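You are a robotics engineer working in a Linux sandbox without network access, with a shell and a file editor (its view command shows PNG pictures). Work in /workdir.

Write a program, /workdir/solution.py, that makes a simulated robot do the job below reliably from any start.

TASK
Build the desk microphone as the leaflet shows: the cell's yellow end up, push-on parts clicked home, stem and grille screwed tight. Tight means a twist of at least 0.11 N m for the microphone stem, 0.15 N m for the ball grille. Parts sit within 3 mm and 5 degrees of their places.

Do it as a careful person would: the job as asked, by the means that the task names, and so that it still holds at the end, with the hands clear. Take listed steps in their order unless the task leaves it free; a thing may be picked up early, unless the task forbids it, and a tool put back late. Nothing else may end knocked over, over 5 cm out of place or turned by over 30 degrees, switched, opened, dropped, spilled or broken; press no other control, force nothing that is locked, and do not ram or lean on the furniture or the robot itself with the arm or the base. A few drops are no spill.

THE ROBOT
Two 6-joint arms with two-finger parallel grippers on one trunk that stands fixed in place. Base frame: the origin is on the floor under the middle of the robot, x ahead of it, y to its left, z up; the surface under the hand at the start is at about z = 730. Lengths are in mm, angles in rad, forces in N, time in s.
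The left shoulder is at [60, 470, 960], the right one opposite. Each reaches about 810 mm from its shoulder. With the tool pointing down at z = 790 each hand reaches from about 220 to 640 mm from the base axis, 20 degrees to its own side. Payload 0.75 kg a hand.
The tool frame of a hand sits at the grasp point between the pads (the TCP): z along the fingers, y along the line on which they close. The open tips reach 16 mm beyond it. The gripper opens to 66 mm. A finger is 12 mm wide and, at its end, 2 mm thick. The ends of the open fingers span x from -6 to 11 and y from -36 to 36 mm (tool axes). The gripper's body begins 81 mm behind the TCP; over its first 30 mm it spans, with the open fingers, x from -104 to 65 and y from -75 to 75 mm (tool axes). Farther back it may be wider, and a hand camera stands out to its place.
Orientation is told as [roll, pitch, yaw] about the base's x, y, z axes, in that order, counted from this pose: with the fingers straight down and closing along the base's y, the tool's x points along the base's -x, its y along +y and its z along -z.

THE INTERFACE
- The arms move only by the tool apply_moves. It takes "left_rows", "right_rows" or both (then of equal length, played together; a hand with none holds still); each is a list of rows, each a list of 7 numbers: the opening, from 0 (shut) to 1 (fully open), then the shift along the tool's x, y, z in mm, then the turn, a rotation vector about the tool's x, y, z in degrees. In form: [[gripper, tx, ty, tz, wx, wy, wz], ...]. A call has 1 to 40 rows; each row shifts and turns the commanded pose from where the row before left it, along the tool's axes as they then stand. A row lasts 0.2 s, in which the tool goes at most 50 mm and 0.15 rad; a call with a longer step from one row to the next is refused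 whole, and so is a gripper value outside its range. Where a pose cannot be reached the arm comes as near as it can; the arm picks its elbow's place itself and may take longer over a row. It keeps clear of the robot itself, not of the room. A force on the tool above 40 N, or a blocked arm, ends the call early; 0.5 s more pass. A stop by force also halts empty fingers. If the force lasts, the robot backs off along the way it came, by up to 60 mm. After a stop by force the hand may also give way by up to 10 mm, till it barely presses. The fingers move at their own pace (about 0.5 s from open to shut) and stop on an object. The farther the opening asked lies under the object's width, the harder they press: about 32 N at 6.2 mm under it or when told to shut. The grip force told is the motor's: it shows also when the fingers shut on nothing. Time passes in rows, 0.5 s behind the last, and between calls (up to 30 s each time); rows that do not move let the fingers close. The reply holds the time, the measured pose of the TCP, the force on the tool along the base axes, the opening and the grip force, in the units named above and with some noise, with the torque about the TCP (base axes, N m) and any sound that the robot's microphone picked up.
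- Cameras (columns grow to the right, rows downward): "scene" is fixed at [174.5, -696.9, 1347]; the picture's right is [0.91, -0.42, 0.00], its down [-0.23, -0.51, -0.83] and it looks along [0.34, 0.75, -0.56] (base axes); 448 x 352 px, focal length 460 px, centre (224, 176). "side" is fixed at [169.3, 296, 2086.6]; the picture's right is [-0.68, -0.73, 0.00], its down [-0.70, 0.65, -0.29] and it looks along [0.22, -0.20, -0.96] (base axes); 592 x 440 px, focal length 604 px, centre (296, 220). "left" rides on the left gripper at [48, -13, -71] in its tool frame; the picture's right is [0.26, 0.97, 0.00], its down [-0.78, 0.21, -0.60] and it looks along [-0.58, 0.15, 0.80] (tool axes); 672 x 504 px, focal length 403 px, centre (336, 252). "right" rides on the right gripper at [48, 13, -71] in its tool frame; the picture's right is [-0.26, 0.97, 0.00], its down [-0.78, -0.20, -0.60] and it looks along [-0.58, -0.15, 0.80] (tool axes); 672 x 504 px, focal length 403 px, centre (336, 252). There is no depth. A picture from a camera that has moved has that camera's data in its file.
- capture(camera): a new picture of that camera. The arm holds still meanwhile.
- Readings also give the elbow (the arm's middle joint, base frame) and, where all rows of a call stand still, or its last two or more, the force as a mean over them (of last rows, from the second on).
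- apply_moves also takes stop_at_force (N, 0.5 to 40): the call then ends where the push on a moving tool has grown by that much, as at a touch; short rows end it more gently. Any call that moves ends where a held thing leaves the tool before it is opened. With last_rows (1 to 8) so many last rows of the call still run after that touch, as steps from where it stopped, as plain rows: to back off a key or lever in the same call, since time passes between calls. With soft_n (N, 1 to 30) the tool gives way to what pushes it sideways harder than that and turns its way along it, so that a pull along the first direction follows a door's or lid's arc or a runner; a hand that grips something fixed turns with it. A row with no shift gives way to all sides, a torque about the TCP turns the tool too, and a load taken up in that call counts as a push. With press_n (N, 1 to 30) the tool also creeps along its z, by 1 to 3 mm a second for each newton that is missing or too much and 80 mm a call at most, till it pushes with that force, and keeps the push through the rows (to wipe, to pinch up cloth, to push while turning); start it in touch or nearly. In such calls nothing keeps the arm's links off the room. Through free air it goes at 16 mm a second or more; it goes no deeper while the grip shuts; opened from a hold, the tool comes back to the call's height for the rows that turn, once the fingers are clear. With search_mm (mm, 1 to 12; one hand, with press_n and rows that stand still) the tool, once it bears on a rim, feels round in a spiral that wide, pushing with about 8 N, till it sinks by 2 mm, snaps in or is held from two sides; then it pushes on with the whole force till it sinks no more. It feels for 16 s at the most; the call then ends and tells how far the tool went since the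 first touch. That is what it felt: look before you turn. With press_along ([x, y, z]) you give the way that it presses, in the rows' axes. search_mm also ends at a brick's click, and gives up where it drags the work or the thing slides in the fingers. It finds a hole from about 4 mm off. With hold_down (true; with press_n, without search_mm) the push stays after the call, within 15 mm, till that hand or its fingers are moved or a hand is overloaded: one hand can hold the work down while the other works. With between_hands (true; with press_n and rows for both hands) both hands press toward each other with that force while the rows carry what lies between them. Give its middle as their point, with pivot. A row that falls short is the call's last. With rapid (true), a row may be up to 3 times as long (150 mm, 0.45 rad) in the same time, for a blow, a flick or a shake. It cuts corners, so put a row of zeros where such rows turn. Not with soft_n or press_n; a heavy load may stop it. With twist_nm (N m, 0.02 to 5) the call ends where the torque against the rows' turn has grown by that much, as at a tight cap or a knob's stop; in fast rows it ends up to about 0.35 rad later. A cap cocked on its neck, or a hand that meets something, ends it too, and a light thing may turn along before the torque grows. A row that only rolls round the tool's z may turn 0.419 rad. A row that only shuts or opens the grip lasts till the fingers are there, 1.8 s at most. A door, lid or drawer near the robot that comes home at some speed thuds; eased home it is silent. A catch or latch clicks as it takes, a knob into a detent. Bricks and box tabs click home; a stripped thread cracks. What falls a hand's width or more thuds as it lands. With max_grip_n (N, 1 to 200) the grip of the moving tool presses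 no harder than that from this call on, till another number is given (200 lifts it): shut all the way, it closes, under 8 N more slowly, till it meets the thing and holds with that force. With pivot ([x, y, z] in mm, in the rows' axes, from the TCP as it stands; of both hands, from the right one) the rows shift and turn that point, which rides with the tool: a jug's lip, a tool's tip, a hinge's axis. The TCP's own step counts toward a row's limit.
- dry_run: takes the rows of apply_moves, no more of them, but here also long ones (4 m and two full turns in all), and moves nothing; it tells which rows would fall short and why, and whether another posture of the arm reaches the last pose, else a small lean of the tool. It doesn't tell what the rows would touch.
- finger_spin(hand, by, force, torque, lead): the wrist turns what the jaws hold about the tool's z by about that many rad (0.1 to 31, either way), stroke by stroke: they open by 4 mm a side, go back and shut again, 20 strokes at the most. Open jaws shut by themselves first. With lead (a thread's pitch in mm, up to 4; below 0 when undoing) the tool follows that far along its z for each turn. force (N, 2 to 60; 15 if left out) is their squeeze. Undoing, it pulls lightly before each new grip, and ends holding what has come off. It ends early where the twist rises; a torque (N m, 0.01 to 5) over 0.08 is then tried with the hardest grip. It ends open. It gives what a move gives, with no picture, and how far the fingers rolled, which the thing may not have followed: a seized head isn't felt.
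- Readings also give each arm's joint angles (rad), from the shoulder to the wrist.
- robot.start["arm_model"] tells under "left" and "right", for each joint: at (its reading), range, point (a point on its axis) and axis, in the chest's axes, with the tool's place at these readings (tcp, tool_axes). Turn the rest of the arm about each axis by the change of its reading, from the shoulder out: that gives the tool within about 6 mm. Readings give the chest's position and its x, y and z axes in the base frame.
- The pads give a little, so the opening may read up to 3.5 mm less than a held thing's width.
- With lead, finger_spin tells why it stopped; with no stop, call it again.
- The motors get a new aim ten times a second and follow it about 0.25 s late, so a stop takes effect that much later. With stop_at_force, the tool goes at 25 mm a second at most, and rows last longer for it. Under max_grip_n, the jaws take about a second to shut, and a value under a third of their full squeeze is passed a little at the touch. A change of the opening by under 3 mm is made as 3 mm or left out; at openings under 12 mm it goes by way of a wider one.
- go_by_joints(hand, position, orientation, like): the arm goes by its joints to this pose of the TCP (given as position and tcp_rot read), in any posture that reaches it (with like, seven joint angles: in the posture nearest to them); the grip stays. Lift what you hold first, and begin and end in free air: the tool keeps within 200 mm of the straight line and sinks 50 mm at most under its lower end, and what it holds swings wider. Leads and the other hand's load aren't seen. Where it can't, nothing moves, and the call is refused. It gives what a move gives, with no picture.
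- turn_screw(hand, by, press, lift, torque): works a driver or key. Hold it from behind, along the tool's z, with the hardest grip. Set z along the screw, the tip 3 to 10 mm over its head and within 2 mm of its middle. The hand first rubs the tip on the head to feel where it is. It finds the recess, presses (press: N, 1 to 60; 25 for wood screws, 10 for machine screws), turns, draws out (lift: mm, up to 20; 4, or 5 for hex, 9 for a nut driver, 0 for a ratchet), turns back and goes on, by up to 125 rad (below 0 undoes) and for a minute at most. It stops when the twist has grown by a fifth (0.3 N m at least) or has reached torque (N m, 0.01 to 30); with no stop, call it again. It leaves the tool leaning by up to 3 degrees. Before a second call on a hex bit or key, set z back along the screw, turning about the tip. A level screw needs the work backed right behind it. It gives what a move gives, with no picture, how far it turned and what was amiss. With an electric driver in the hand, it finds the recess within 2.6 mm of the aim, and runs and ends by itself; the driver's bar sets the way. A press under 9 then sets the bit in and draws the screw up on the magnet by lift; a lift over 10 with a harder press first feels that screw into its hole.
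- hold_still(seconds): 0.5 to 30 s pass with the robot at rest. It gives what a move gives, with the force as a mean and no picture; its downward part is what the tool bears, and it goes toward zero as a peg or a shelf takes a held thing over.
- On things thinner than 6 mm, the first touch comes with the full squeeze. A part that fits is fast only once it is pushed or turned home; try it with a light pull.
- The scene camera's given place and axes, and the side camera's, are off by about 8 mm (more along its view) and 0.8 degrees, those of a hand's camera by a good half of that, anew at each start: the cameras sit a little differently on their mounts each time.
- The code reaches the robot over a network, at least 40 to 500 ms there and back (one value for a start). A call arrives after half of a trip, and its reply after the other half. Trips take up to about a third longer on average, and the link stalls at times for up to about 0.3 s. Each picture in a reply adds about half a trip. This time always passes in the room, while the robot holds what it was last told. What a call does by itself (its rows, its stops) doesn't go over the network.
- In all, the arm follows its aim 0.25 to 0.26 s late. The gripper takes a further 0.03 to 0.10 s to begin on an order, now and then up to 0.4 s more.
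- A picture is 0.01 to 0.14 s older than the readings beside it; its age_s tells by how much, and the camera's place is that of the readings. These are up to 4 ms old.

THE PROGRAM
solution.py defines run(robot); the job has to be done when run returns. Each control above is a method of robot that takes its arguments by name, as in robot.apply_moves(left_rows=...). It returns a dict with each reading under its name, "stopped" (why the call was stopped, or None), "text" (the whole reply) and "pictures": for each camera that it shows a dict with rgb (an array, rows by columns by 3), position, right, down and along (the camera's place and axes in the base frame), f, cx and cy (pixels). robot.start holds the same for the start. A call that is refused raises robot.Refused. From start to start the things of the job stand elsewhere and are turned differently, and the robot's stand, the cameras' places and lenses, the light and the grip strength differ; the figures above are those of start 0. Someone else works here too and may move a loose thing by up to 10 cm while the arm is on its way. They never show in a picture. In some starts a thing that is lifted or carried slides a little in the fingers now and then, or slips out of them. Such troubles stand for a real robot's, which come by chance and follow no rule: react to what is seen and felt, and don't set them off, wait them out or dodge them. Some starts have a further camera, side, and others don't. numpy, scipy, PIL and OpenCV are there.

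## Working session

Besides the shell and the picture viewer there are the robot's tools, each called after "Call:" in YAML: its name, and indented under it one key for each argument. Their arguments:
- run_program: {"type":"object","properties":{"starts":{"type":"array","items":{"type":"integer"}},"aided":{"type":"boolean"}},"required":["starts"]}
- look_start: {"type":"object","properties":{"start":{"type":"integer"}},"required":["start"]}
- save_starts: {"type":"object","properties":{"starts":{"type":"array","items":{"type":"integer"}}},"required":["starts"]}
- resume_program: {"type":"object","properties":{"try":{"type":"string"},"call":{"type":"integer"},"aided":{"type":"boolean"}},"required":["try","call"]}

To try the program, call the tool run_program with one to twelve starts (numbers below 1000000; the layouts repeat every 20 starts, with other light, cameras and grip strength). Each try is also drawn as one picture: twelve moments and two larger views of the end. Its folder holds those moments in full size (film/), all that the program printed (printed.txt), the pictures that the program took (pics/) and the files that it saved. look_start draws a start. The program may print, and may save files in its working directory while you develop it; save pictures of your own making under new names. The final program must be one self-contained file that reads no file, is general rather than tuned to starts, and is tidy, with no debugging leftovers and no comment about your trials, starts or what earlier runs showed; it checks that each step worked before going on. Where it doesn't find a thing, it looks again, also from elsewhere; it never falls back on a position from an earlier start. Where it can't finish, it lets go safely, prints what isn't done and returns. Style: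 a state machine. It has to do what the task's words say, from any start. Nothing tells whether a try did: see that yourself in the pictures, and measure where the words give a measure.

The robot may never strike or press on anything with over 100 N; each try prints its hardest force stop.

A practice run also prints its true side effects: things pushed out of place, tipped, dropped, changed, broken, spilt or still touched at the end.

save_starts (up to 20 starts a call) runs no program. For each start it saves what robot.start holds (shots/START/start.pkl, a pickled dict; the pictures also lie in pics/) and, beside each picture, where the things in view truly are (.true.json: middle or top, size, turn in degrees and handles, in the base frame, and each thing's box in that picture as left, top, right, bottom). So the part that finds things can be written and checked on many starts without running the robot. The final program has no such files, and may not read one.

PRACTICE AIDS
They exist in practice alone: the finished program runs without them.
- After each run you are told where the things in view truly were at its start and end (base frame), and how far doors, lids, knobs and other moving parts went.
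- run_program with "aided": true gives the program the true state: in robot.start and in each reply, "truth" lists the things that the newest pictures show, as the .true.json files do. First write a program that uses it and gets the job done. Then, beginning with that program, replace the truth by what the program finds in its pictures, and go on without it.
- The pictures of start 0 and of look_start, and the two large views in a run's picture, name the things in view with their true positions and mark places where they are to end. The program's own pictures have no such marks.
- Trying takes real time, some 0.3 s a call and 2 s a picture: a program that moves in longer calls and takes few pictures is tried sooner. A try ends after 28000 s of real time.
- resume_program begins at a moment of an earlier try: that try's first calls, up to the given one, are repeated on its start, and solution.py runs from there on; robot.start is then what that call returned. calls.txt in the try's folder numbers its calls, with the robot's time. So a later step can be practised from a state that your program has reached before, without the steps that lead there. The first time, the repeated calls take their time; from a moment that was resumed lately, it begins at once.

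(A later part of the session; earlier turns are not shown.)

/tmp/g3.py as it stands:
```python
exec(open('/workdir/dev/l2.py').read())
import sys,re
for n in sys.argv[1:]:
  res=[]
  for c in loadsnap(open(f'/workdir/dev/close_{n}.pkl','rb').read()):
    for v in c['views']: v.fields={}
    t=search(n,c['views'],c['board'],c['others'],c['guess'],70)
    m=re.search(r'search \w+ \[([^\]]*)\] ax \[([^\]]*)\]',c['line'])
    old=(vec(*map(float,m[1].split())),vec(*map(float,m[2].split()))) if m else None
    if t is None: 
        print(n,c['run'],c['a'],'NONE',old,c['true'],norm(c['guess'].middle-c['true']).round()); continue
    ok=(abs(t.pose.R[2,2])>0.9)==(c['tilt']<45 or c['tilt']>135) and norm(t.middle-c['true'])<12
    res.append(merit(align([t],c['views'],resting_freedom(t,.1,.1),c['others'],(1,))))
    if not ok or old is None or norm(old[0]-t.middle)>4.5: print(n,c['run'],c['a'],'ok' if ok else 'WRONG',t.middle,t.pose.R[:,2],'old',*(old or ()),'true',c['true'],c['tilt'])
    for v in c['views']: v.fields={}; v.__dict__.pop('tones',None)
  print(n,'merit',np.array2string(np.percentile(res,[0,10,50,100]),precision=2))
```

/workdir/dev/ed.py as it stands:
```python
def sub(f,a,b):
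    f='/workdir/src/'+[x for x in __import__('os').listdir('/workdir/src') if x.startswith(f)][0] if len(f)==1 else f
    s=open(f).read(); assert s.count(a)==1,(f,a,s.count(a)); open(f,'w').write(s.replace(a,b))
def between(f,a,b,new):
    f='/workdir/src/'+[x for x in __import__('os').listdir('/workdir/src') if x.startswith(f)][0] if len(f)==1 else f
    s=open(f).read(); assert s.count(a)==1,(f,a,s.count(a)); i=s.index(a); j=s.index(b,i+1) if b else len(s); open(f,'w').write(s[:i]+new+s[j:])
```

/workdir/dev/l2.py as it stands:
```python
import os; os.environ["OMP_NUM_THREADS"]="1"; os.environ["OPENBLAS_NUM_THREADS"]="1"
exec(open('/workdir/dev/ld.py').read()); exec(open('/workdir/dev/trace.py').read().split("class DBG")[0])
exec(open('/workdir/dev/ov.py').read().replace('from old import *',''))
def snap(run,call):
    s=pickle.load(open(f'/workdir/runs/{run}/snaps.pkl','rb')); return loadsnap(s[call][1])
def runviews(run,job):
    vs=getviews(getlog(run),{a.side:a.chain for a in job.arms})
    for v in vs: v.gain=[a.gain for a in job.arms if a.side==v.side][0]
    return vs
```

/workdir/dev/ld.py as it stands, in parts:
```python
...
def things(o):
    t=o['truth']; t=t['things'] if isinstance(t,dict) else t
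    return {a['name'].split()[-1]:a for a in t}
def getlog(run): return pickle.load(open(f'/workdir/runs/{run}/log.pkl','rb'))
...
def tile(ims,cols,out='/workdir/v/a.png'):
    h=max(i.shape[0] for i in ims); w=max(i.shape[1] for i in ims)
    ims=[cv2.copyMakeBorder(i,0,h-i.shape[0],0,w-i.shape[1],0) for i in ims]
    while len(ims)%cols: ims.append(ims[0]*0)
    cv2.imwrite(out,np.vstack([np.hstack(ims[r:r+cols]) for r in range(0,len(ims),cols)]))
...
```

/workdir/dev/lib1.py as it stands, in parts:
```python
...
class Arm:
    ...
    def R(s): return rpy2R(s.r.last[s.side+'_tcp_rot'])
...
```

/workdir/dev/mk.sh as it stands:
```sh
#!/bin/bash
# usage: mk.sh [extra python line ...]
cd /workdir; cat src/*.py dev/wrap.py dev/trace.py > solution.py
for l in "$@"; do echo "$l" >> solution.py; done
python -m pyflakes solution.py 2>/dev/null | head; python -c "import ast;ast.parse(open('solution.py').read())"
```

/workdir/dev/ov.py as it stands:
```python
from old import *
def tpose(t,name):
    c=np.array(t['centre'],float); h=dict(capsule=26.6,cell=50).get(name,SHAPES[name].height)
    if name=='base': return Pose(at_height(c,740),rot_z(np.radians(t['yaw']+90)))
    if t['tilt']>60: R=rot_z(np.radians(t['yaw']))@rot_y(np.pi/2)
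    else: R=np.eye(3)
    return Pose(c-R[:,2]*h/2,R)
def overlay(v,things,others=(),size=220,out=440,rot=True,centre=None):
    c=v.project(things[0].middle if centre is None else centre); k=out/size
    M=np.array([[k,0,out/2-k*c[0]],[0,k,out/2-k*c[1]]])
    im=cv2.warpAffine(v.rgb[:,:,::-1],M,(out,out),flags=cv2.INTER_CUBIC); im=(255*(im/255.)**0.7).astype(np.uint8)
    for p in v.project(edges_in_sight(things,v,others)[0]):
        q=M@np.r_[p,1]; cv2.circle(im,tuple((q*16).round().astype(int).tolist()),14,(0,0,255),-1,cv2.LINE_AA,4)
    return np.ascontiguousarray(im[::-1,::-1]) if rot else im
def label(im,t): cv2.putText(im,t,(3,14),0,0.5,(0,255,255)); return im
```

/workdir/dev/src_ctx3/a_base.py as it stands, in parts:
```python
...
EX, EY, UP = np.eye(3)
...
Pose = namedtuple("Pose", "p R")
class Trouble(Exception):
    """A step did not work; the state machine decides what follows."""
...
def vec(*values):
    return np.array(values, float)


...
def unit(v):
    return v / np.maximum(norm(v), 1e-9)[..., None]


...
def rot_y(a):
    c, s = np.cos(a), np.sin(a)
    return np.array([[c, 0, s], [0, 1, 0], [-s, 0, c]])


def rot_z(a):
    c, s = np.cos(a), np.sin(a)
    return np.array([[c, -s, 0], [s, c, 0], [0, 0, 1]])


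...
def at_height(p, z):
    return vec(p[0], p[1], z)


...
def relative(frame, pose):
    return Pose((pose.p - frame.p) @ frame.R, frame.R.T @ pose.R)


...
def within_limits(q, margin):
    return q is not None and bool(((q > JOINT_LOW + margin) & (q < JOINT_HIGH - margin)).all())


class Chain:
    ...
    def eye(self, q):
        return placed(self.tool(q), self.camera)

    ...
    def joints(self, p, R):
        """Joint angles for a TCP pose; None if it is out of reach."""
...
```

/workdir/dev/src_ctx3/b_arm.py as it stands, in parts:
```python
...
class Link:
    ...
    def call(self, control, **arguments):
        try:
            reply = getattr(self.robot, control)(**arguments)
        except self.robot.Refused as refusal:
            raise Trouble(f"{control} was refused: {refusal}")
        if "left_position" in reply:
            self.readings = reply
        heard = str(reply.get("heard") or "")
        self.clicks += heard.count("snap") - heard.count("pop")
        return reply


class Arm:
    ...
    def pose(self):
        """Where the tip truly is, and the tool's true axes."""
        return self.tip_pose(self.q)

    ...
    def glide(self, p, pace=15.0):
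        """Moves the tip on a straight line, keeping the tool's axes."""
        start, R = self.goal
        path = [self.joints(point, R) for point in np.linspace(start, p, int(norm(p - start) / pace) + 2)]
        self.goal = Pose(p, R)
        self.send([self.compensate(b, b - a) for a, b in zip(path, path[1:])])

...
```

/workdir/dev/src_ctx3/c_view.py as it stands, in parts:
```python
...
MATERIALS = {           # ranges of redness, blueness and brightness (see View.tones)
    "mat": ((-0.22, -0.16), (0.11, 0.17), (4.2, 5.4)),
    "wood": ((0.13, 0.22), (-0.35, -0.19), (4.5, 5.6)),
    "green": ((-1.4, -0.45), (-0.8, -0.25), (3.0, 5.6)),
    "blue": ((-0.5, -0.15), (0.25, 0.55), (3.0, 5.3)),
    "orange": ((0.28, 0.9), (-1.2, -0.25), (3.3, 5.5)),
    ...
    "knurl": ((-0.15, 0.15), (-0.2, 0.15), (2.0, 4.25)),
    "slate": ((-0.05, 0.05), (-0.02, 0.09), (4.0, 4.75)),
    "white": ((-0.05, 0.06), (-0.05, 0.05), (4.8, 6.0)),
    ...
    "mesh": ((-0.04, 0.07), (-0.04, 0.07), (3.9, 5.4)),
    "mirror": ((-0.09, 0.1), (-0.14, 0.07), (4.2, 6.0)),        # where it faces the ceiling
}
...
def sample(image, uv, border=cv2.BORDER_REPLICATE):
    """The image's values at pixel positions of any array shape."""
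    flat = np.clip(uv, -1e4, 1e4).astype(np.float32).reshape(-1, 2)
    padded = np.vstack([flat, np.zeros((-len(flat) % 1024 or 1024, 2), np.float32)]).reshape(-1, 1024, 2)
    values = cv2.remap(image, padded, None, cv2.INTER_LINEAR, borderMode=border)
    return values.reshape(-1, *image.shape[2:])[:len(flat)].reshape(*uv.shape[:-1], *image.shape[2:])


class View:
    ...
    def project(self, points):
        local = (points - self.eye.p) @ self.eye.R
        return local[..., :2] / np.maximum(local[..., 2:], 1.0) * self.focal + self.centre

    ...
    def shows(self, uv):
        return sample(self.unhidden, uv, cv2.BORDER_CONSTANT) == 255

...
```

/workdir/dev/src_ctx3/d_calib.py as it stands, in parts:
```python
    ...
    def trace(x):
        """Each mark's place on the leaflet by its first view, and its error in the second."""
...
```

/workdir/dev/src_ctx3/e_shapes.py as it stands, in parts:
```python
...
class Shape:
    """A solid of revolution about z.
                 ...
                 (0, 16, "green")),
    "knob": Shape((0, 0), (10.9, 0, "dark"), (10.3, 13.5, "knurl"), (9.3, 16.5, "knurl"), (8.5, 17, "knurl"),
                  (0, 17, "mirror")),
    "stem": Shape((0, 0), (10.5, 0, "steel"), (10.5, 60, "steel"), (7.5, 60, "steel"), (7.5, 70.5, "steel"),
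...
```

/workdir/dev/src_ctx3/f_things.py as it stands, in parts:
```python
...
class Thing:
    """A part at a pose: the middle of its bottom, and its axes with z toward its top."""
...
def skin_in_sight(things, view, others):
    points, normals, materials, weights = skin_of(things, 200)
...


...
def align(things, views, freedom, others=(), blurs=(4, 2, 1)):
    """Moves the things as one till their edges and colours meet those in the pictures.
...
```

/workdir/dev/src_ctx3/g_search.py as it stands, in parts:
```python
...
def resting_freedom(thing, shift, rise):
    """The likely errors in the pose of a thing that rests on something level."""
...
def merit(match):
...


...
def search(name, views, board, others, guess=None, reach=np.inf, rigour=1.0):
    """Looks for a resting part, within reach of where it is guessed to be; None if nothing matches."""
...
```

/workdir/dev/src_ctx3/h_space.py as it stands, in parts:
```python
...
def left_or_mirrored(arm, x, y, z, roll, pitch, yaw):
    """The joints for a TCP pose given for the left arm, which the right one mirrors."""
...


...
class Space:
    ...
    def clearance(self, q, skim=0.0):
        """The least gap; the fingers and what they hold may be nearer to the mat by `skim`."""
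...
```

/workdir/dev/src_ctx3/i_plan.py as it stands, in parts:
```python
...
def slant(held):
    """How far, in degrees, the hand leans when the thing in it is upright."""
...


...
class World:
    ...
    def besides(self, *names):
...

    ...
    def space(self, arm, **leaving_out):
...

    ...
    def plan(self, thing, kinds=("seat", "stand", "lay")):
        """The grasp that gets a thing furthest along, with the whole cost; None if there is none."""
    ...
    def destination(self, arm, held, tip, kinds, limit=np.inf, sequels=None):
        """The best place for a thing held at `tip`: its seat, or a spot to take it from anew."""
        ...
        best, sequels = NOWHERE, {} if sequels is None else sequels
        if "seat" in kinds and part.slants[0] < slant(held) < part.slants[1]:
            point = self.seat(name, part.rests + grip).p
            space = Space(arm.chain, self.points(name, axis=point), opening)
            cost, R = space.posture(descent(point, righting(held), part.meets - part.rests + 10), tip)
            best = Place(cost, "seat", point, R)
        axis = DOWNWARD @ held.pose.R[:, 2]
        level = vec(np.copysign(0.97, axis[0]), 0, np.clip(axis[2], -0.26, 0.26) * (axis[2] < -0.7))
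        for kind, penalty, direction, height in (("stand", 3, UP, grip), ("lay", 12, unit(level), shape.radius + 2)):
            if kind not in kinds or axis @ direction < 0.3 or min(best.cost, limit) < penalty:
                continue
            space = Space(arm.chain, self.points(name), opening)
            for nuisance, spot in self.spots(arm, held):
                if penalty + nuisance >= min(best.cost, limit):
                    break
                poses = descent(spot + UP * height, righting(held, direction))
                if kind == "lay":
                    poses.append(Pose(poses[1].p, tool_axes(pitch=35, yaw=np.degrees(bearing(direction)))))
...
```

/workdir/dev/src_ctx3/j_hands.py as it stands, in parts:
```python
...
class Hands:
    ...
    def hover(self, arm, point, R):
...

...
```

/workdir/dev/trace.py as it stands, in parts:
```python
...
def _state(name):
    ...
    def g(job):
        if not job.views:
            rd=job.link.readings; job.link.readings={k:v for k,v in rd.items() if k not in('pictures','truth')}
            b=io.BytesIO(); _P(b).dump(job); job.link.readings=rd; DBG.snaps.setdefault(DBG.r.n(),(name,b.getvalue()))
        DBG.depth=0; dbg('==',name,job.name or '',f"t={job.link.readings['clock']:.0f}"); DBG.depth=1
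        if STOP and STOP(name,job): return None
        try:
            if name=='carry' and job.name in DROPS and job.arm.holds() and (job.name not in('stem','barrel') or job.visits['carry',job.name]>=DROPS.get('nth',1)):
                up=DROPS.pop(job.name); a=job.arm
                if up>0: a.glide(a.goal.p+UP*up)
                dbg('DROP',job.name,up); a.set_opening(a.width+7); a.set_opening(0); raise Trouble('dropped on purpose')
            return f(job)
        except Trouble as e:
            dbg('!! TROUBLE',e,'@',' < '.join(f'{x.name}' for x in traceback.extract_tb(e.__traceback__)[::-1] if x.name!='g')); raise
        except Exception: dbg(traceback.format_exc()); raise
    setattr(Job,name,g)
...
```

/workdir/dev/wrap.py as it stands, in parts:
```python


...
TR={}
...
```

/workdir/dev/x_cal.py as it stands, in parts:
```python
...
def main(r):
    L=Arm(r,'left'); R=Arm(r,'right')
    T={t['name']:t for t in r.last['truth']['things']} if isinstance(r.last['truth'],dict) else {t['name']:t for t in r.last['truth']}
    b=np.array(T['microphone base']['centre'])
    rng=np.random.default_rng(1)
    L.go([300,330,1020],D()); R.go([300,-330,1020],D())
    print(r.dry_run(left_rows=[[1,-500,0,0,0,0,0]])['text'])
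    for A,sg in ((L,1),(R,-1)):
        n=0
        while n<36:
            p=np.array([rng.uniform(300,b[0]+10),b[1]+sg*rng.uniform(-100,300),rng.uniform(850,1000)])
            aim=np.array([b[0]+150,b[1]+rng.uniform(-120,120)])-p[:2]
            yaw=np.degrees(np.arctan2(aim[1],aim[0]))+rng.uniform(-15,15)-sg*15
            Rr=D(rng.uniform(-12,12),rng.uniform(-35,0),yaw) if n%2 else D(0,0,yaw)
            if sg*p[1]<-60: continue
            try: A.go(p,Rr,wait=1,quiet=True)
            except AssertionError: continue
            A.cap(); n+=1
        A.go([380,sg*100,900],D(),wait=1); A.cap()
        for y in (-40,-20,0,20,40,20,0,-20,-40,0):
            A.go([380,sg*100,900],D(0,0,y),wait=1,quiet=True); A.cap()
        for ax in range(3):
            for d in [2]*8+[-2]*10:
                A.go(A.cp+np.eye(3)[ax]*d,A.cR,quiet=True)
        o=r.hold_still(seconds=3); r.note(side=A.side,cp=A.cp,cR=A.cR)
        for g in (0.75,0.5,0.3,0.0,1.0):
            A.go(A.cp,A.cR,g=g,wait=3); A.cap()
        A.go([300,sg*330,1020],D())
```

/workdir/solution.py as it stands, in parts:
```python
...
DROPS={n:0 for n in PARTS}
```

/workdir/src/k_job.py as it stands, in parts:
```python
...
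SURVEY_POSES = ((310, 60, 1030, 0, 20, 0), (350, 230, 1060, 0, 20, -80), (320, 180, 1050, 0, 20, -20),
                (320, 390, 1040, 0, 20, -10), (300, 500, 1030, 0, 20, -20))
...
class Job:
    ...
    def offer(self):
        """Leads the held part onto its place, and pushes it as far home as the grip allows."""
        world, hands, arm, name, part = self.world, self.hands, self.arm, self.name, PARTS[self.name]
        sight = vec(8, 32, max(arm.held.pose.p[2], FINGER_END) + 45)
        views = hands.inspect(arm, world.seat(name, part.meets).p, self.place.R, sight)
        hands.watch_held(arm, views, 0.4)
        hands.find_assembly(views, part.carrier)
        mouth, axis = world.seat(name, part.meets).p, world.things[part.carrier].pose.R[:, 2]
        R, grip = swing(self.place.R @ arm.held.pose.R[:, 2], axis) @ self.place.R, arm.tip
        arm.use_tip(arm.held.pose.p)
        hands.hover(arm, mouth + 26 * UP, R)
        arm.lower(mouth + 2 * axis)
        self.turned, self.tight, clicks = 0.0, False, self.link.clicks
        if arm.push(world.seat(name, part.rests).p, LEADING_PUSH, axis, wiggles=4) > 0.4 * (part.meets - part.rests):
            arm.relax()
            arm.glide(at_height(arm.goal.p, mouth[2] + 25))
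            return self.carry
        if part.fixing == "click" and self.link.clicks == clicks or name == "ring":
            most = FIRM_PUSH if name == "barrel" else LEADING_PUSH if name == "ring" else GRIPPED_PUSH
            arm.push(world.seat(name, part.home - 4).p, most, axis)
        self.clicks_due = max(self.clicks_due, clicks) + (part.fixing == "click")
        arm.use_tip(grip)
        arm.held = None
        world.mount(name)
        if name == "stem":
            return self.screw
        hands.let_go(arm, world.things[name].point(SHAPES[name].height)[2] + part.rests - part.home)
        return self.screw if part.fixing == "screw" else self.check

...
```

```bash
cd /workdir; python - <<'E'
exec(open('/workdir/dev/ed.py').read())
sub('c','''    "mirror": ((-0.09, 0.1), (-0.14, 0.07), (4.2, 6.0)), ''','''    "mirror": ((-0.09, 0.1), (-0.14, 0.09), (4.9, 6.0)), ''')
sub('c','''    "slate":''','''    "grey": ((-0.12, 0.06), (-0.05, 0.12), (3.2, 4.7)),
    "slate":''')
sub('e','''Shape((0, 0), (10.9, 0, "dark"), (10.3, 13.5, "knurl"), (9.3, 16.5, "knurl"), (8.5, 17, "knurl"),
                  (0, 17, "mirror"))''','''Shape((0, 0), (3.1, 0, "dark"), (10.9, 0, "grey"), (10.3, 13.5, "knurl"), (9.3, 16.5, "knurl"),
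                  (8.5, 17, "knurl"), (0, 17, "mirror"))''')
sub('i','''        for kind, penalty, direction, height in (("stand", 3, UP, grip), ("lay", 12, unit(level), shape.radius + 2)):
''','''        tilt = np.radians(np.clip(abs(slant(held)) - 36, 0, 16)) * (grip < 35)      # a squat part rights itself
        rests = (("stand", 3, vec(np.copysign(np.sin(tilt), axis[0]), 0, np.cos(tilt)), grip + shape.radius * tilt),
                 ("lay", 12, unit(level), shape.radius + 2))
        for kind, penalty, direction, height in rests:
''')
sub('k','''            arm.glide(at_height(arm.goal.p, mouth[2] + 25))
''','''            arm.glide(at_height(arm.goal.p, mouth[2] + 25))
            if self.visits["offer", name] % 3 == 0:
                raise Trouble(f"the {name} does not go onto its place")
''')
E
cat > /tmp/a.py <<'E'
exec(open('/workdir/dev/l2.py').read())
run='041_start59'; job=snap(run,270); vs=runviews(run,job); W=job.world
for lo,hi,g in ((28,60,0),(271,275,1),(276,280,1),(299,321,0),(322,327,1),(517,521,2),(522,526,2),(561,565,2)):
    V=[v for v in vs if lo<=v.i<=hi]
    if lo==28: V=[v for v in V if any(np.abs(v.q-left_or_mirrored(a,*p)).max()<.1 for a in job.arms if a.side==v.side for p in SURVEY_POSES)] ; V=[v for v in vs if v.i<=60 and any(np.abs(v.q-left_or_mirrored(a,*p)).max()<.1 for a in job.arms if a.side==v.side for p in SURVEY_POSES)]
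    guess=[None,Thing('knob',Pose(vec(378,355,731),np.eye(3))),Thing('knob',Pose(vec(400,150,740),np.eye(3)))][g]
    t=search('knob',V,W.board,W.besides('knob'),guess,70 if g else np.inf)
    print(lo,len(V),t and (t.middle,t.pose.R[:,2],round(merit(align([t],V,resting_freedom(t,.1,.1),(),(1,))),2)))
for call in (275,521,560):
    job=snap(run,call); W=job.world; t=W.things['knob']; g=W.plan(t)
    held=Thing('knob',relative(Pose(g.point-g.R@g.tip,g.R),t.pose)); d=W.destination(g.arm,held,g.tip,('seat','stand','lay'))
    print(call,t.middle,t.pose.R[:,2],g.arm.side,g.cost,slant(held),d.kind,d.point,d.R@held.pose.R[:,2])
E
python /tmp/a.py; python /tmp/g3.py knob grille | grep -v " ok " | cut -c1-170
```

```text
28 10 (array([369.9, 342.8, 741.2]), array([-1., -0., -0.]), np.float64(0.28))
271 2 (array([371.4, 344.3, 739.8]), array([-0.,  1.,  0.]), np.float64(0.25))
276 2 (array([371.7, 344.3, 739.8]), array([-0.,  1.,  0.]), np.float64(0.41))
299 10 (array([382.4, 365.1, 736.9]), array([ 0.,  0., -1.]), np.float64(0.45))
322 2 (array([382.7, 364.8, 737.3]), array([ 0.,  0., -1.]), np.float64(0.49))
517 2 (array([404.4, 155.2, 747.3]), array([ 0.,  0., -1.]), np.float64(0.44))
522 2 (array([403.8, 155.5, 747.8]), array([ 0.,  0., -1.]), np.float64(0.51))
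561 2 (array([403.5, 147. , 750.5]), array([-0.7, -0.7,  0. ]), np.float64(0.37))
275 [371.4 344.2 739.8] [-0.  1.  0.] left 6.169632510895579 -61.93819082460532 stand [304. 288. 752.] [-0.2 -0.2  1. ]
521 [404.3 155.2 747.1] [ 0.  0. -1.] left 14.56464876158385 140.0 lay [400.  144.  752.9] [-0.7 -0.7 -0.3]
560 [400.3 143.9 751.9] [-0.7 -0.7  0. ] left 6.606599298257438 -62.0 stand [244. 228. 752.] [-0.2 -0.2  1. ]
knob merit [0.31 0.33 0.44 0.59]
grille 034_start12 211 NONE None [552.0, -191.0, 768.0] 208.0
grille 034_start12 316 NONE None [552.0, -191.0, 768.0] 208.0
grille 038_start15 60 NONE None [315.0, -41.0, 768.0] 87.0
grille merit [0.2  0.24 0.26 0.37]
```

```bash
cd /workdir; python - <<'E'
s=open('/workdir/dev/trace.py').read()
s=s.replace('''                if up>0: a.glide(a.goal.p+UP*up)
''','''                if up>0:
                    for ang in (DROPS.get('tilt',0),-DROPS.get('tilt',0),0):
                        R=a.goal.R@rot_y(np.radians(ang)); q=a.chain.joints(a.goal.p+UP*up-R@a.tip,R)
                        if within_limits(q,0.05) and np.abs(q-a.q).max()<1.8 and job.world.space(a).clearance(q)>12:
                            job.hands.hover(a,a.goal.p+UP*up,R); break
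''')
open('/workdir/dev/trace.py','w').write(s)
E
dev/mk.sh "DROPS={n:15 for n in ('cap','knob','cell','ring','capsule','grille')}; DROPS['tilt']=50"
```

```text
(no output)
```

Call:
run_program:
  starts: [79,44,47,48]
  aided: true

```text
start 79: the program ran to its end; ended at 2072 s after 1267 calls; force stops 0; side effects: none; picture: runs/042_start79/film.png
truly, at the start (base frame, mm): microphone cell middle [351.0, 60.0, 765.0], turned 163.0 degrees; channel colour ring middle [422.0, -234.0, 745.0], turned 149.0 degrees; gain wheel knob middle [375.0, 342.0, 741.0], turned 2.0 degrees; talk button cap middle [450.0, 184.0, 748.0], turned -153.0 degrees; microphone stem middle [508.0, 216.0, 750.0], turned 91.0 degrees; microphone barrel middle [430.0, 262.0, 756.0], turned 39.0 degrees; ball grille middle [505.0, -243.0, 768.0], turned -85.0 degrees; microphone capsule middle [405.0, -404.0, 753.0], turned 150.0 degrees; microphone base middle [423.0, -50.0, 758.0], turned -90.0 degrees; microphone work board middle [478.0, -50.0, 750.0], turned -90.0 degrees; microphone leaflet middle [642.0, -50.0, 873.0], turned -90.0 degrees
truly, at the end (base frame, mm): microphone cell middle [295.0, 42.0, 893.0], turned 167.0 degrees; channel colour ring middle [469.0, -231.0, 756.0], turned 61.0 degrees; gain wheel knob middle [241.0, 41.0, 774.0], turned -16.0 degrees; talk button cap middle [271.0, -5.0, 773.0], turned -150.0 degrees; microphone stem middle [294.0, 43.0, 800.0], turned -6.0 degrees; microphone barrel middle [295.0, 43.0, 868.0], turned 53.0 degrees; ball grille middle [505.0, -243.0, 768.0], turned -85.0 degrees; microphone capsule middle [405.0, -404.0, 753.0], turned 150.0 degrees
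Stopped because the ring was not found. Not done: ring, capsule, grille.

start 44: the program ran to its end; ended at 1684 s after 1189 calls; force stops 0; side effects: none; picture: runs/042_start44/film.png
truly, at the start (base frame, mm): microphone cell middle [467.0, 22.0, 765.0], turned -75.0 degrees; channel colour ring middle [387.0, -350.0, 745.0], turned 45.0 degrees; gain wheel knob middle [451.0, 276.0, 748.0], turned 14.0 degrees; talk button cap middle [457.0, 225.0, 748.0], turned 69.0 degrees; microphone stem middle [420.0, 82.0, 750.0], turned 119.0 degrees; microphone barrel middle [321.0, 233.0, 756.0], turned 45.0 degrees; ball grille middle [431.0, -449.0, 768.0], turned -85.0 degrees; microphone capsule middle [291.0, -384.0, 753.0], turned 120.0 degrees; microphone base middle [423.0, -100.0, 758.0], turned -90.0 degrees; microphone work board middle [478.0, -100.0, 750.0], turned -90.0 degrees; microphone leaflet middle [642.0, -100.0, 873.0], turned -90.0 degrees
truly, at the end (base frame, mm): microphone cell middle [291.0, 49.0, 893.0], turned -58.0 degrees; channel colour ring middle [291.0, 49.0, 889.0], turned 56.0 degrees; gain wheel knob middle [256.0, 8.0, 774.0], turned -77.0 degrees; talk button cap middle [311.0, -2.0, 773.0], turned -42.0 degrees; microphone stem middle [292.0, 48.0, 800.0], turned 29.0 degrees; microphone barrel middle [292.0, 49.0, 868.0], turned -110.0 degrees; ball grille middle [292.0, 49.0, 922.0], turned 68.0 degrees; microphone capsule middle [292.0, 49.0, 918.0], turned -39.0 degrees
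The microphone is built.

start 47: the program ran to its end; ended at 1782 s after 1238 calls; force stops 0; side effects: none; picture: runs/042_start47/film.png
truly, at the start (base frame, mm): microphone cell middle [273.0, -244.0, 765.0], turned -122.0 degrees; channel colour ring middle [443.0, -199.0, 745.0], turned 25.0 degrees; gain wheel knob middle [414.0, 202.0, 748.0], turned -179.0 degrees; talk button cap middle [380.0, 450.0, 748.0], turned 30.0 degrees; microphone stem middle [318.0, 461.0, 750.0], turned -161.0 degrees; microphone barrel middle [278.0, 253.0, 756.0], turned -166.0 degrees; ball grille middle [297.0, -23.0, 768.0], turned -120.0 degrees; microphone capsule middle [282.0, -139.0, 753.0], turned -119.0 degrees; microphone base middle [373.0, 100.0, 758.0], turned -90.0 degrees; microphone work board middle [428.0, 100.0, 750.0], turned -90.0 degrees; microphone leaflet middle [592.0, 100.0, 873.0], turned -90.0 degrees
truly, at the end (base frame, mm): microphone cell middle [280.0, 102.0, 893.0], turned -168.0 degrees; channel colour ring middle [281.0, 102.0, 889.0], turned -6.0 degrees; gain wheel knob middle [233.0, 125.0, 774.0], turned 70.0 degrees; talk button cap middle [238.0, 69.0, 773.0], turned -40.0 degrees; microphone stem middle [281.0, 101.0, 800.0], turned -115.0 degrees; microphone barrel middle [281.0, 101.0, 868.0], turned 18.0 degrees; ball grille middle [280.0, 102.0, 922.0], turned 180.0 degrees; microphone capsule middle [280.0, 102.0, 918.0], turned 132.0 degrees; microphone base middle [259.0, 99.0, 758.0], turned -85.0 degrees
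The microphone is built.

start 48: the program ran to its end; ended at 1646 s after 894 calls; force stops 0; side effects: none; picture: runs/042_start48/film.png
truly, at the start (base frame, mm): microphone cell middle [422.0, -274.0, 765.0], turned -163.0 degrees; channel colour ring middle [307.0, -46.0, 745.0], turned 21.0 degrees; gain wheel knob middle [374.0, 242.0, 748.0], turned 15.0 degrees; talk button cap middle [316.0, 81.0, 748.0], turned 116.0 degrees; microphone stem middle [302.0, 349.0, 750.0], turned 125.0 degrees; microphone barrel middle [469.0, 441.0, 756.0], turned -153.0 degrees; ball grille middle [505.0, -196.0, 768.0], turned 141.0 degrees; microphone capsule middle [486.0, -269.0, 753.0], turned 73.0 degrees; microphone base middle [423.0, 100.0, 758.0], turned -90.0 degrees; microphone work board middle [478.0, 100.0, 750.0], turned -90.0 degrees; microphone leaflet middle [642.0, 100.0, 873.0], turned -90.0 degrees
truly, at the end (base frame, mm): microphone cell middle [420.0, -267.0, 747.0], turned -166.0 degrees; channel colour ring middle [307.0, -46.0, 745.0], turned 21.0 degrees; gain wheel knob middle [259.0, 105.0, 774.0], turned -173.0 degrees; talk button cap middle [262.0, 49.0, 773.0], turned 156.0 degrees; microphone stem middle [306.0, 79.0, 800.0], turned -29.0 degrees; microphone barrel middle [306.0, 79.0, 868.0], turned -83.0 degrees; ball grille middle [505.0, -196.0, 768.0], turned 141.0 degrees; microphone capsule middle [486.0, -269.0, 753.0], turned 73.0 degrees; microphone base middle [285.0, 78.0, 758.0], turned -87.0 degrees
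Stopped because the cell was not found. Not done: cell, ring, capsule, grille.
```

```bash
cd /workdir; dev/sum.sh 042 | sed 's/\[[0-9]* dropped on purpose\]/DROP/g; s/{thud [0-9]*} //g' | cut -c1-1700
```

```text
--- 042_start44
| @60: drag | cap@91: F DROP R SV F O C | knob@188: F DROP R SV F O C | stem@291: F D F O S C | barrel@437: F D F O C | cell@519: F DROP R SV F O C | ring@624: F DROP R SV F [690 the right hand has not got hold of the ring] R SV F O C | capsule@774: F DROP R SV F O C P C | grille@899: F DROP R SV F D F F O S C ST C finish t=1677 n=1186
   END cap:z+0 knob:z+0 stem:z+0 barrel:z+0,xy+0+1,t1 cell:z+0,t1 ring:z+0,t179 capsule:z+0,t1 grille:z+0,xy+0+1,t1
--- 042_start47
| @60: drag | cap@88: F DROP R SV F O C | knob@185: F DROP R SV F O C | stem@286: F D F O S C | barrel@418: F D F O C | cell@501: F DROP R SV F D F O C | ring@636: F [641 the ring is not where it was seen] R SV F DROP R SV F O C | capsule@774: F DROP R SV F D F D F O C P C | grille@977: F DROP R SV F O S C ST C finish t=1774 n=1235
   END cap:z+0 knob:z+0 stem:z+0 barrel:z+0,xy+0+0,t1 cell:z+0,t1 ring:z+0,t179 capsule:z+0,t1 grille:z+0,xy-1+1,t1
--- 042_start48
| cap@60: F DROP R SV F D | @143: drag | cap@171: F O C | knob@213: F DROP R SV F D F O C | stem@352: F D F D F O S C | barrel@524: F D F O C | cell@611: F DROP R SV [660 the cell was not found] R SV [688 the cell was not found] R SV [716 the cell was not found] R SV [744 the cell was not found] R SV [772 the cell was not found] R SV [800 the cell was not found] R SV [828 the cell was not found] R SV [856 the cell was not found] R SV [884 the cell was not found]
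   END cap:z+0 knob:z+0 stem:z+0 barrel:z+0,xy+0+0 cell:z-146,t90 ring:z-144 capsule:z-165 grille:z-154,xy+199-275
--- 042_start79
| cell@60: F DROP R SV F D | @143: drag | cap@178: F DROP R SV F D F D F O C | knob@349: F [351 the left arm did not get where it was sent] R SV F [382 the left arm did not get where it was sent] R SV F [413 the left arm did not get where it was sent] R SV F [444 the left arm did not get where it was sent] R SV F [475 the left arm did not get where it was sent] R SV F DROP R SV F D F O C | stem@652: F D [669 the left arm was stopped: stopped in row 7 (left hand): the held thing left the tool; the commanded pose is now the measured one] R SV F D F O S C | barrel@847: F D F O C | cell@935: F O C | ring@985: F DROP R SV [1033 the ring was not found] R SV [1061 the ring was not found] R SV [1089 the ring was not found] R SV [1117 the ring was not found] R SV [1145 the ring was not found] R SV [1173 the ring was not found] R SV [1201 the ring was not found] R SV [1229 the ring was not found] R SV [1257 the ring was not found]
   END cap:z+0 knob:z+0 stem:z+0 barrel:z+0,xy+1+0,t1 cell:z+0,t1 ring:z-133,t90 capsule:z-165 grille:z-154,xy+211-286
```

```bash
cd /workdir; awk '$1>=349 && $1<=530' runs/042_start79/dbg.txt | grep "knob\|TROUBLE\|SHORT\|STOP" | grep -v "== " | cut -c1-230 | head -24; python - <<'E'
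exec(open('/workdir/dev/l2.py').read())
np.set_printoptions(precision=2)
run='042_start79'; log=getlog(run); job=snap(run,349); A=job.arms[0]
for i in range(349,353):
    o=log[i]['out']
    if 'left_position' in o: print(i,log[i]['name'],len(log[i]['args'].get('left_rows',[])),o['left_position'],o['left_joint angles'],o['left_ft_force'],o['text'][:300].replace('\n',' '))
job=snap(run,351); print(job.arms[0].aim, job.arms[0].q)
E
```

```text
 349   plan knob left cost 7.0 lean 40 open 38 q [ 0.65  0.47  2.56 -2.26  0.61 -0.12] (2.3s)
 351   SHORT clock: 523.1
 351   !! TROUBLE the left arm did not get where it was sent @ sweep < travel < inspect < fetch
 379   search knob NONE 0.23551335762651146 true [375. 342. 741.] tilt 90 yaw 2.0 (4.7s)
 379   plan knob left cost 7.0 lean 40 open 38 q [ 0.65  0.47  2.56 -2.26  0.61 -0.12] (2.3s)
 382   SHORT clock: 602.6
 382   !! TROUBLE the left arm did not get where it was sent @ sweep < travel < inspect < fetch
 410   search knob [370.3 342.6 740. ] ax [-1.     0.006  0.001] e0.38 c0.82 n134 m0.25 true [375. 342. 741.] tilt 90 yaw 2.0 (4.5s)
 410   plan knob left cost 7.3 lean 40 open 38 q [ 0.61  0.48  2.58 -2.4   0.62 -0.08] (2.3s)
 413   SHORT clock: 682.3
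 413   !! TROUBLE the left arm did not get where it was sent @ sweep < travel < inspect < fetch
 441   search knob NONE 0.2360836892313507 true [375. 342. 741.] tilt 90 yaw 2.0 (4.6s)
 441   plan knob left cost 7.3 lean 40 open 38 q [ 0.61  0.48  2.58 -2.4   0.62 -0.08] (2.3s)
 444   SHORT clock: 762.1
 444   !! TROUBLE the left arm did not get where it was sent @ sweep < travel < inspect < fetch
 472   search knob [370.5 342.2 740.6] ax [-0.996 -0.086 -0.001] e0.44 c0.81 n142 m0.29 true [375. 342. 741.] tilt 90 yaw 2.0 (5.0s)
 472   plan knob left cost 7.1 lean 40 open 38 q [ 0.66  0.48  2.55 -2.22  0.61 -0.13] (2.4s)
 475   SHORT clock: 843.2
 475   !! TROUBLE the left arm did not get where it was sent @ sweep < travel < inspect < fetch
 503   search knob [371.2 343.1 739.7] ax [-0.041  0.999 -0.004] e0.46 c0.74 n182 m0.29 true [375. 342. 741.] tilt 90 yaw 2.0 (5.2s)
 503   plan knob left cost 6.1 lean 28 open 38 q [0.06 0.47 2.25 1.07 0.58 0.78] (3.2s)
 509   search knob [370.8 343.7 739.6] ax [-0.034  0.999 -0.005] e0.42 c0.96 n163 m0.34 true [375. 342. 741.] tilt 90 yaw 2.0 
 520   shut l knob at [371.9 344.2 739.5] F[-0.4  0.8  2.2] w20.0 grip 33.2 
 521   align(hand) x1 knob [ 3.2 -0.  10.1] ax [-0.882 -0.001 -0.471] moved [-0.3 -0.  -0.8] e0.58 c1.00 n80 m0.42 true [ 5.4 -3.6 10.2] 
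350 apply_moves 1 [296.1, 26.0, 876.7] [1.052, 0.585, 0.0, 1.33, 0.079, 1.203, 0.012] [4.3, -6.8, -0.1] clock: 518.4 left_position: [296.1, 26.0, 876.7] left_tcp_rot: [-0.075, -0.023, -1.01] left_ft_force: [4.3, -6.8, -0.1] left_mean force: [3.51, -6.82, -0.88] left_wrist_torque: [0.03, -0.03, 0.08] left_width: 66.1 left_grasp_force: 0.1 left_joint angles: [1.052, 0.585, 0.0, 1.33, 0.079, 1.203, 0.012
351 apply_moves 24 [266.6, 392.0, 881.4] [0.794, -0.492, 0.0, 2.848, -1.018, 0.578, -1.318] [1.9, -2.3, 0.1] clock: 523.1 left_position: [266.6, 392.0, 881.4] left_tcp_rot: [0.099, 0.644, -2.899] left_ft_force: [1.9, -2.3, 0.1] left_wrist_torque: [-0.03, 0.04, 0.14] left_width: 66.1 left_grasp_force: 0.1 left_joint angles: [0.794, -0.492, 0.0, 2.848, -1.018, 0.578, -1.318] left_elbow: [-3.0, 534.0, 1251.9]
352 apply_moves 1 [266.5, 392.1, 881.3] [0.794, -0.492, 0.0, 2.85, -1.018, 0.576, -1.318] [2.0, -2.3, -0.6] clock: 523.9 left_position: [266.5, 392.1, 881.3] left_tcp_rot: [0.099, 0.644, -2.899] left_ft_force: [2.0, -2.3, -0.6] left_mean force: [1.65, -2.84, -0.29] left_wrist_torque: [0.0, 0.01, 0.12] left_width: 66.1 left_grasp_force: 0.2 left_joint angles: [0.794, -0.492, 0.0, 2.85, -1.018, 0.576, -1.31
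[ 0.79 -0.17  2.97 -1.78  0.51 -0.52] [ 0.79 -0.49  2.85 -1.02  0.58 -1.32]
```

```bash
cd /workdir; python - <<'E'
exec(open('/workdir/dev/l2.py').read())
import glob
np.set_printoptions(precision=2)
t=getlog('042_start79')[351]['out']['text']; print([l for l in t.split('\n') if 'short' in l])
for d in sorted(glob.glob('/workdir/runs/0[34][9012]_start*'))[-16:]:
    try: log=getlog(d.split('/')[-1])
    except Exception: continue
    Q=np.array([e['out'][s+'_joint angles'] for e in log if 'left_position' in e['out'] for s in('left','right')])
    print(d[-12:],'elbow max',Q[:,3].max(),'lift min',Q[:,1].min(),'short',[i for i,e in enumerate(log) if 'short' in e['out'].get('text','')])
E
cat > /tmp/a.py <<'E'
exec(open('/workdir/dev/l2.py').read())
ims=[]
for run,call,lo,hi,name,p in (('042_start48',611,638,660,'cell',(420,-267,747)),('042_start79',985,1010,1033,'ring',(469,-231,756))):
    job=snap(run,call); V=[v for v in runviews(run,job) if lo<=v.i<=hi]; n=0
    for v in V:
        uv=v.project(vec(*p))
        if v.shows(uv) and n<5: ims.append(label(overlay(v,[job.world.things['base']],size=110,out=300,centre=vec(*p)),str(v.i))); n+=1
    print(name,n)
tile(ims,5)
E
python /tmp/a.py; grep -m3 "search cell NONE" runs/042_start48/dbg.txt; grep -m2 "search ring NONE" runs/042_start79/dbg.txt
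```

```text
["left hand out of reach, approached as far as the arm can: row 20 (row 20: the arm would meet the robot's body; short by 12.0 mm and 0.07 rad)"]
/039_start17 elbow max 2.665 lift min -0.553 short []
/039_start18 elbow max 2.66 lift min -0.55 short []
/039_start20 elbow max 2.66 lift min -0.572 short []
/039_start23 elbow max 2.66 lift min -0.55 short []
/039_start28 elbow max 2.653 lift min -0.574 short []
/039_start39 elbow max 2.656 lift min -0.552 short []
/039_start41 elbow max 2.658 lift min -0.567 short []
/041_start43 elbow max 2.66 lift min -0.548 short []
/041_start46 elbow max 2.658 lift min -0.56 short []
/041_start52 elbow max 2.665 lift min -0.567 short []
/041_start59 elbow max 2.651 lift min -0.555 short []
/042_start44 elbow max 2.662 lift min -0.559 short []
/042_start47 elbow max 2.667 lift min -0.564 short []
/042_start48 elbow max 2.665 lift min -0.574 short []
/042_start79 elbow max 2.873 lift min -0.742 short [351, 382, 413, 444, 475]
 108   search cell NONE 0.2531031311875014 true [ 422. -274.  765.] tilt 0 yaw -163.0 (4.2s)
 660   search cell NONE 0.19077013189199005 true [ 420. -267.  747.] tilt 90 yaw -166.0 (4.5s)
 688   search cell NONE 0.1868132257366846 true [ 420. -267.  747.] tilt 90 yaw -166.0 (4.8s)
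1033   search ring NONE 0.1691403173184972 true [ 469. -231.  756.] tilt 90 yaw 61.0 
1061   search ring NONE 0.0955723711943593 true [ 469. -231.  756.] tilt 90 yaw 61.0 Traceback (most recent call last):
  File "/tmp/a.py", line 7, in <module>
    if v.shows(uv) and n<5: ims.append(label(overlay(v,[job.world.things['base']],size=110,out=300,centre=vec(*p)),str(v.i))); n+=1
       ~~~~~~~^^^^
  File "/workdir/src/c_view.py", line 85, in shows
    return sample(self.unhidden, uv, cv2.BORDER_CONSTANT) == 255
           ~~~~~~^^^^^^^^^^^^^^^^^^^^^^^^^^^^^^^^^^^^^^^^
  File "/workdir/src/c_view.py", line 39, in sample
    return values.reshape(-1, *image.shape[2:])[:len(flat)].reshape(*uv.shape[:-1], *image.shape[2:])
           ~~~~~~~~~~~~~~~~~~~~~~~~~~~~~~~~~~~~~~~~~~~~~~~~~~~~~~~~^^^^^^^^^^^^^^^^^^^^^^^^^^^^^^^^^^
TypeError: reshape() takes exactly 1 argument (0 given)
```

View /workdir/v/a.png

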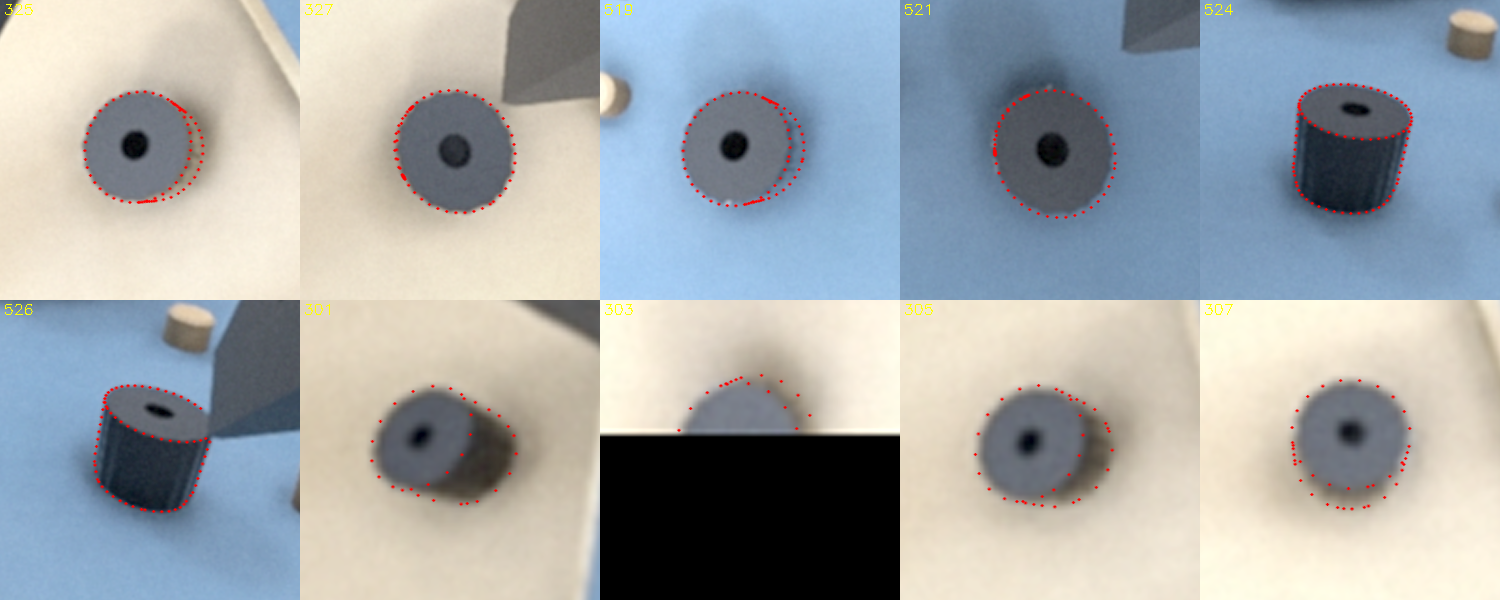

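```bash
cd /workdir; sed -i 's/if v.shows(uv) and/if v.shows(uv[None])[0] and/' /tmp/a.py; cat >> /tmp/a.py <<'E'
job=snap('042_start48',611); V=[v for v in runviews('042_start48',job) if 638<=v.i<=660]
best=None
for yaw in (14,194):
    R=rot_z(np.radians(yaw))@rot_y(np.pi/2); t=Thing('cell',Pose(vec(420,-267,747)-24*R[:,2],R))
    align([t],V,resting_freedom(t,3.5,2),(),(4,2,1.5)); m=align([t],V,resting_freedom(t,1.5,2),(),(2,1)); print(t.middle,t.pose.R[:,2],m)
    if best is None or merit(m)>best[0]: best=(merit(m),t)
t=best[1]
for v in V:
    pts,mat,w=skin_in_sight([t],v,[])
    for k in set(mat): print(v.i,list(MATERIALS)[k],(mat==k).sum(),np.percentile(sample(v.tones,v.project(pts[mat==k])),[15,50,85],axis=0).T.astype(float).round(2).tolist())
E
python /tmp/a.py
```

```text
cell 4
ring 3
[ 417.3 -265.8  746. ] [1.  0.2 0. ] Match(edges=np.float64(-0.025501047667160055), colour=np.float64(0.13192888713679485), count=305)
[ 421.3 -264.7  746.4] [-1.  -0.2 -0. ] Match(edges=np.float64(-0.03995043125627561), colour=np.float64(0.12138176471201687), count=314)
642 yellow 9 [[-0.18, -0.17, 0.04], [-0.16, 0.14, 0.14], [4.79, 4.85, 4.91]]
642 dark 6 [[0.16, 0.2, 0.21], [-1.28, -1.13, -0.77], [4.71, 4.74, 4.94]]
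654 steel 13 [[-0.2, -0.2, -0.19], [0.13, 0.13, 0.14], [4.93, 4.93, 4.93]]
654 yellow 22 [[-0.19, -0.18, -0.14], [0.12, 0.13, 0.14], [4.77, 4.87, 4.93]]
654 dark 64 [[-0.19, -0.15, 0.02], [0.03, 0.12, 0.14], [4.26, 4.75, 4.9]]
656 steel 13 [[-0.2, -0.2, -0.01], [-0.02, 0.13, 0.13], [4.97, 4.98, 5.04]]
656 yellow 23 [[-0.19, -0.18, -0.11], [0.1, 0.13, 0.14], [4.85, 4.91, 5.0]]
656 dark 64 [[-0.19, -0.07, 0.02], [-0.13, 0.08, 0.14], [4.33, 4.75, 4.97]]
658 steel 13 [[-0.2, -0.2, -0.2], [0.13, 0.14, 0.14], [4.9, 4.93, 4.93]]
658 yellow 22 [[-0.2, -0.19, -0.14], [0.12, 0.13, 0.14], [4.83, 4.91, 4.94]]
658 dark 64 [[-0.19, -0.13, 0.01], [0.03, 0.11, 0.14], [4.06, 4.68, 4.88]]
660 steel 10 [[-0.21, -0.2, -0.2], [0.13, 0.13, 0.14], [4.97, 4.98, 4.99]]
660 yellow 22 [[-0.21, -0.19, -0.14], [0.11, 0.13, 0.14], [4.85, 4.97, 4.99]]
660 dark 62 [[-0.19, -0.14, 0.01], [0.03, 0.11, 0.14], [4.04, 4.57, 4.91]]
```

View /workdir/v/a.png

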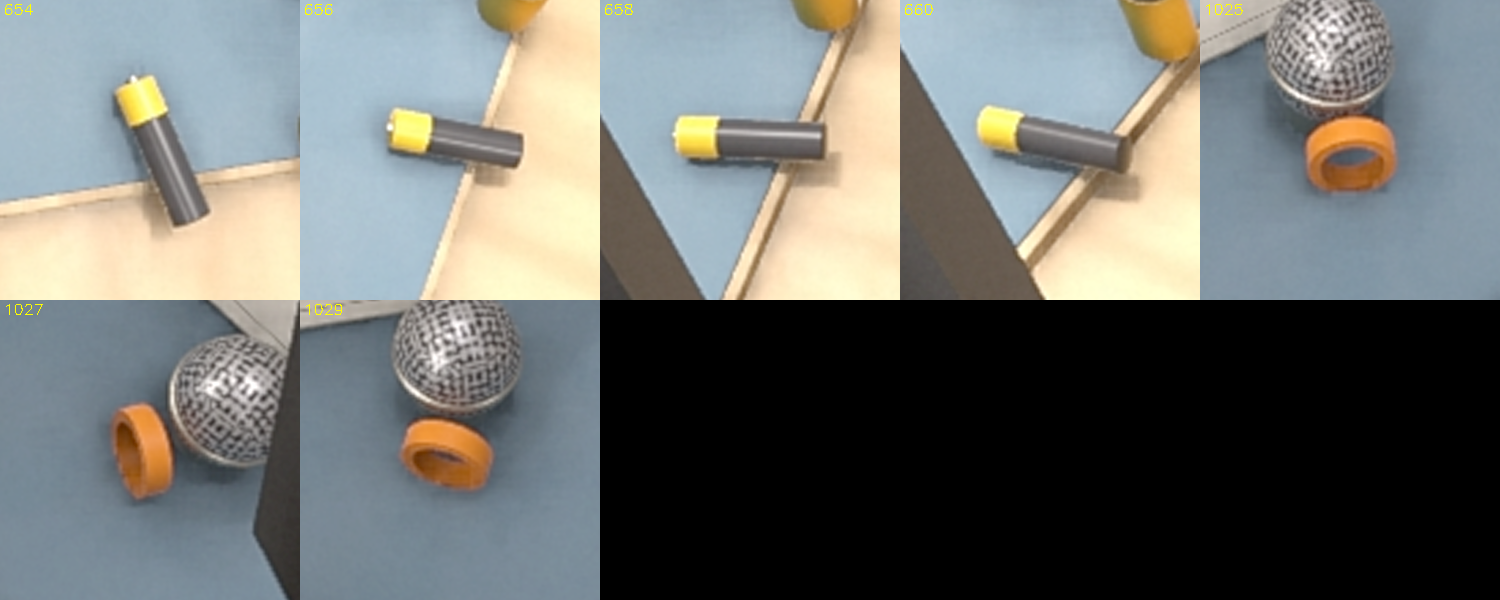

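```bash
cd /workdir; sed -i 's/for yaw in (14,194)/for yaw in (104,284)/' /tmp/a.py; python /tmp/a.py | grep -v yellow | cut -c1-170
```

```text
cell 4
ring 3
[ 424.3 -267.8  747.5] [-0.2  1.   0. ] Match(edges=np.float64(0.4488516753082035), colour=np.float64(0.4659064805371507), count=311)
[ 424.4 -267.2  746.9] [ 0.2 -1.   0. ] Match(edges=np.float64(0.3852672659778389), colour=np.float64(0.13932542411338827), count=313)
654 dark 63 [[-0.04, 0.02, 0.1], [-0.11, 0.03, 0.06], [4.15, 4.36, 4.63]]
656 dark 62 [[-0.02, 0.02, 0.12], [-0.14, 0.02, 0.05], [4.15, 4.42, 4.61]]
658 steel 13 [[0.15, 0.16, 0.16], [-0.21, -0.21, -0.2], [4.55, 4.74, 4.82]]
658 dark 64 [[-0.05, 0.01, 0.09], [-0.09, 0.03, 0.07], [4.03, 4.33, 4.71]]
660 steel 13 [[0.17, 0.19, 0.2], [-0.27, -0.26, -0.22], [4.04, 4.16, 4.48]]
660 dark 63 [[-0.07, 0.01, 0.06], [-0.06, 0.04, 0.09], [4.04, 4.33, 4.67]]
```

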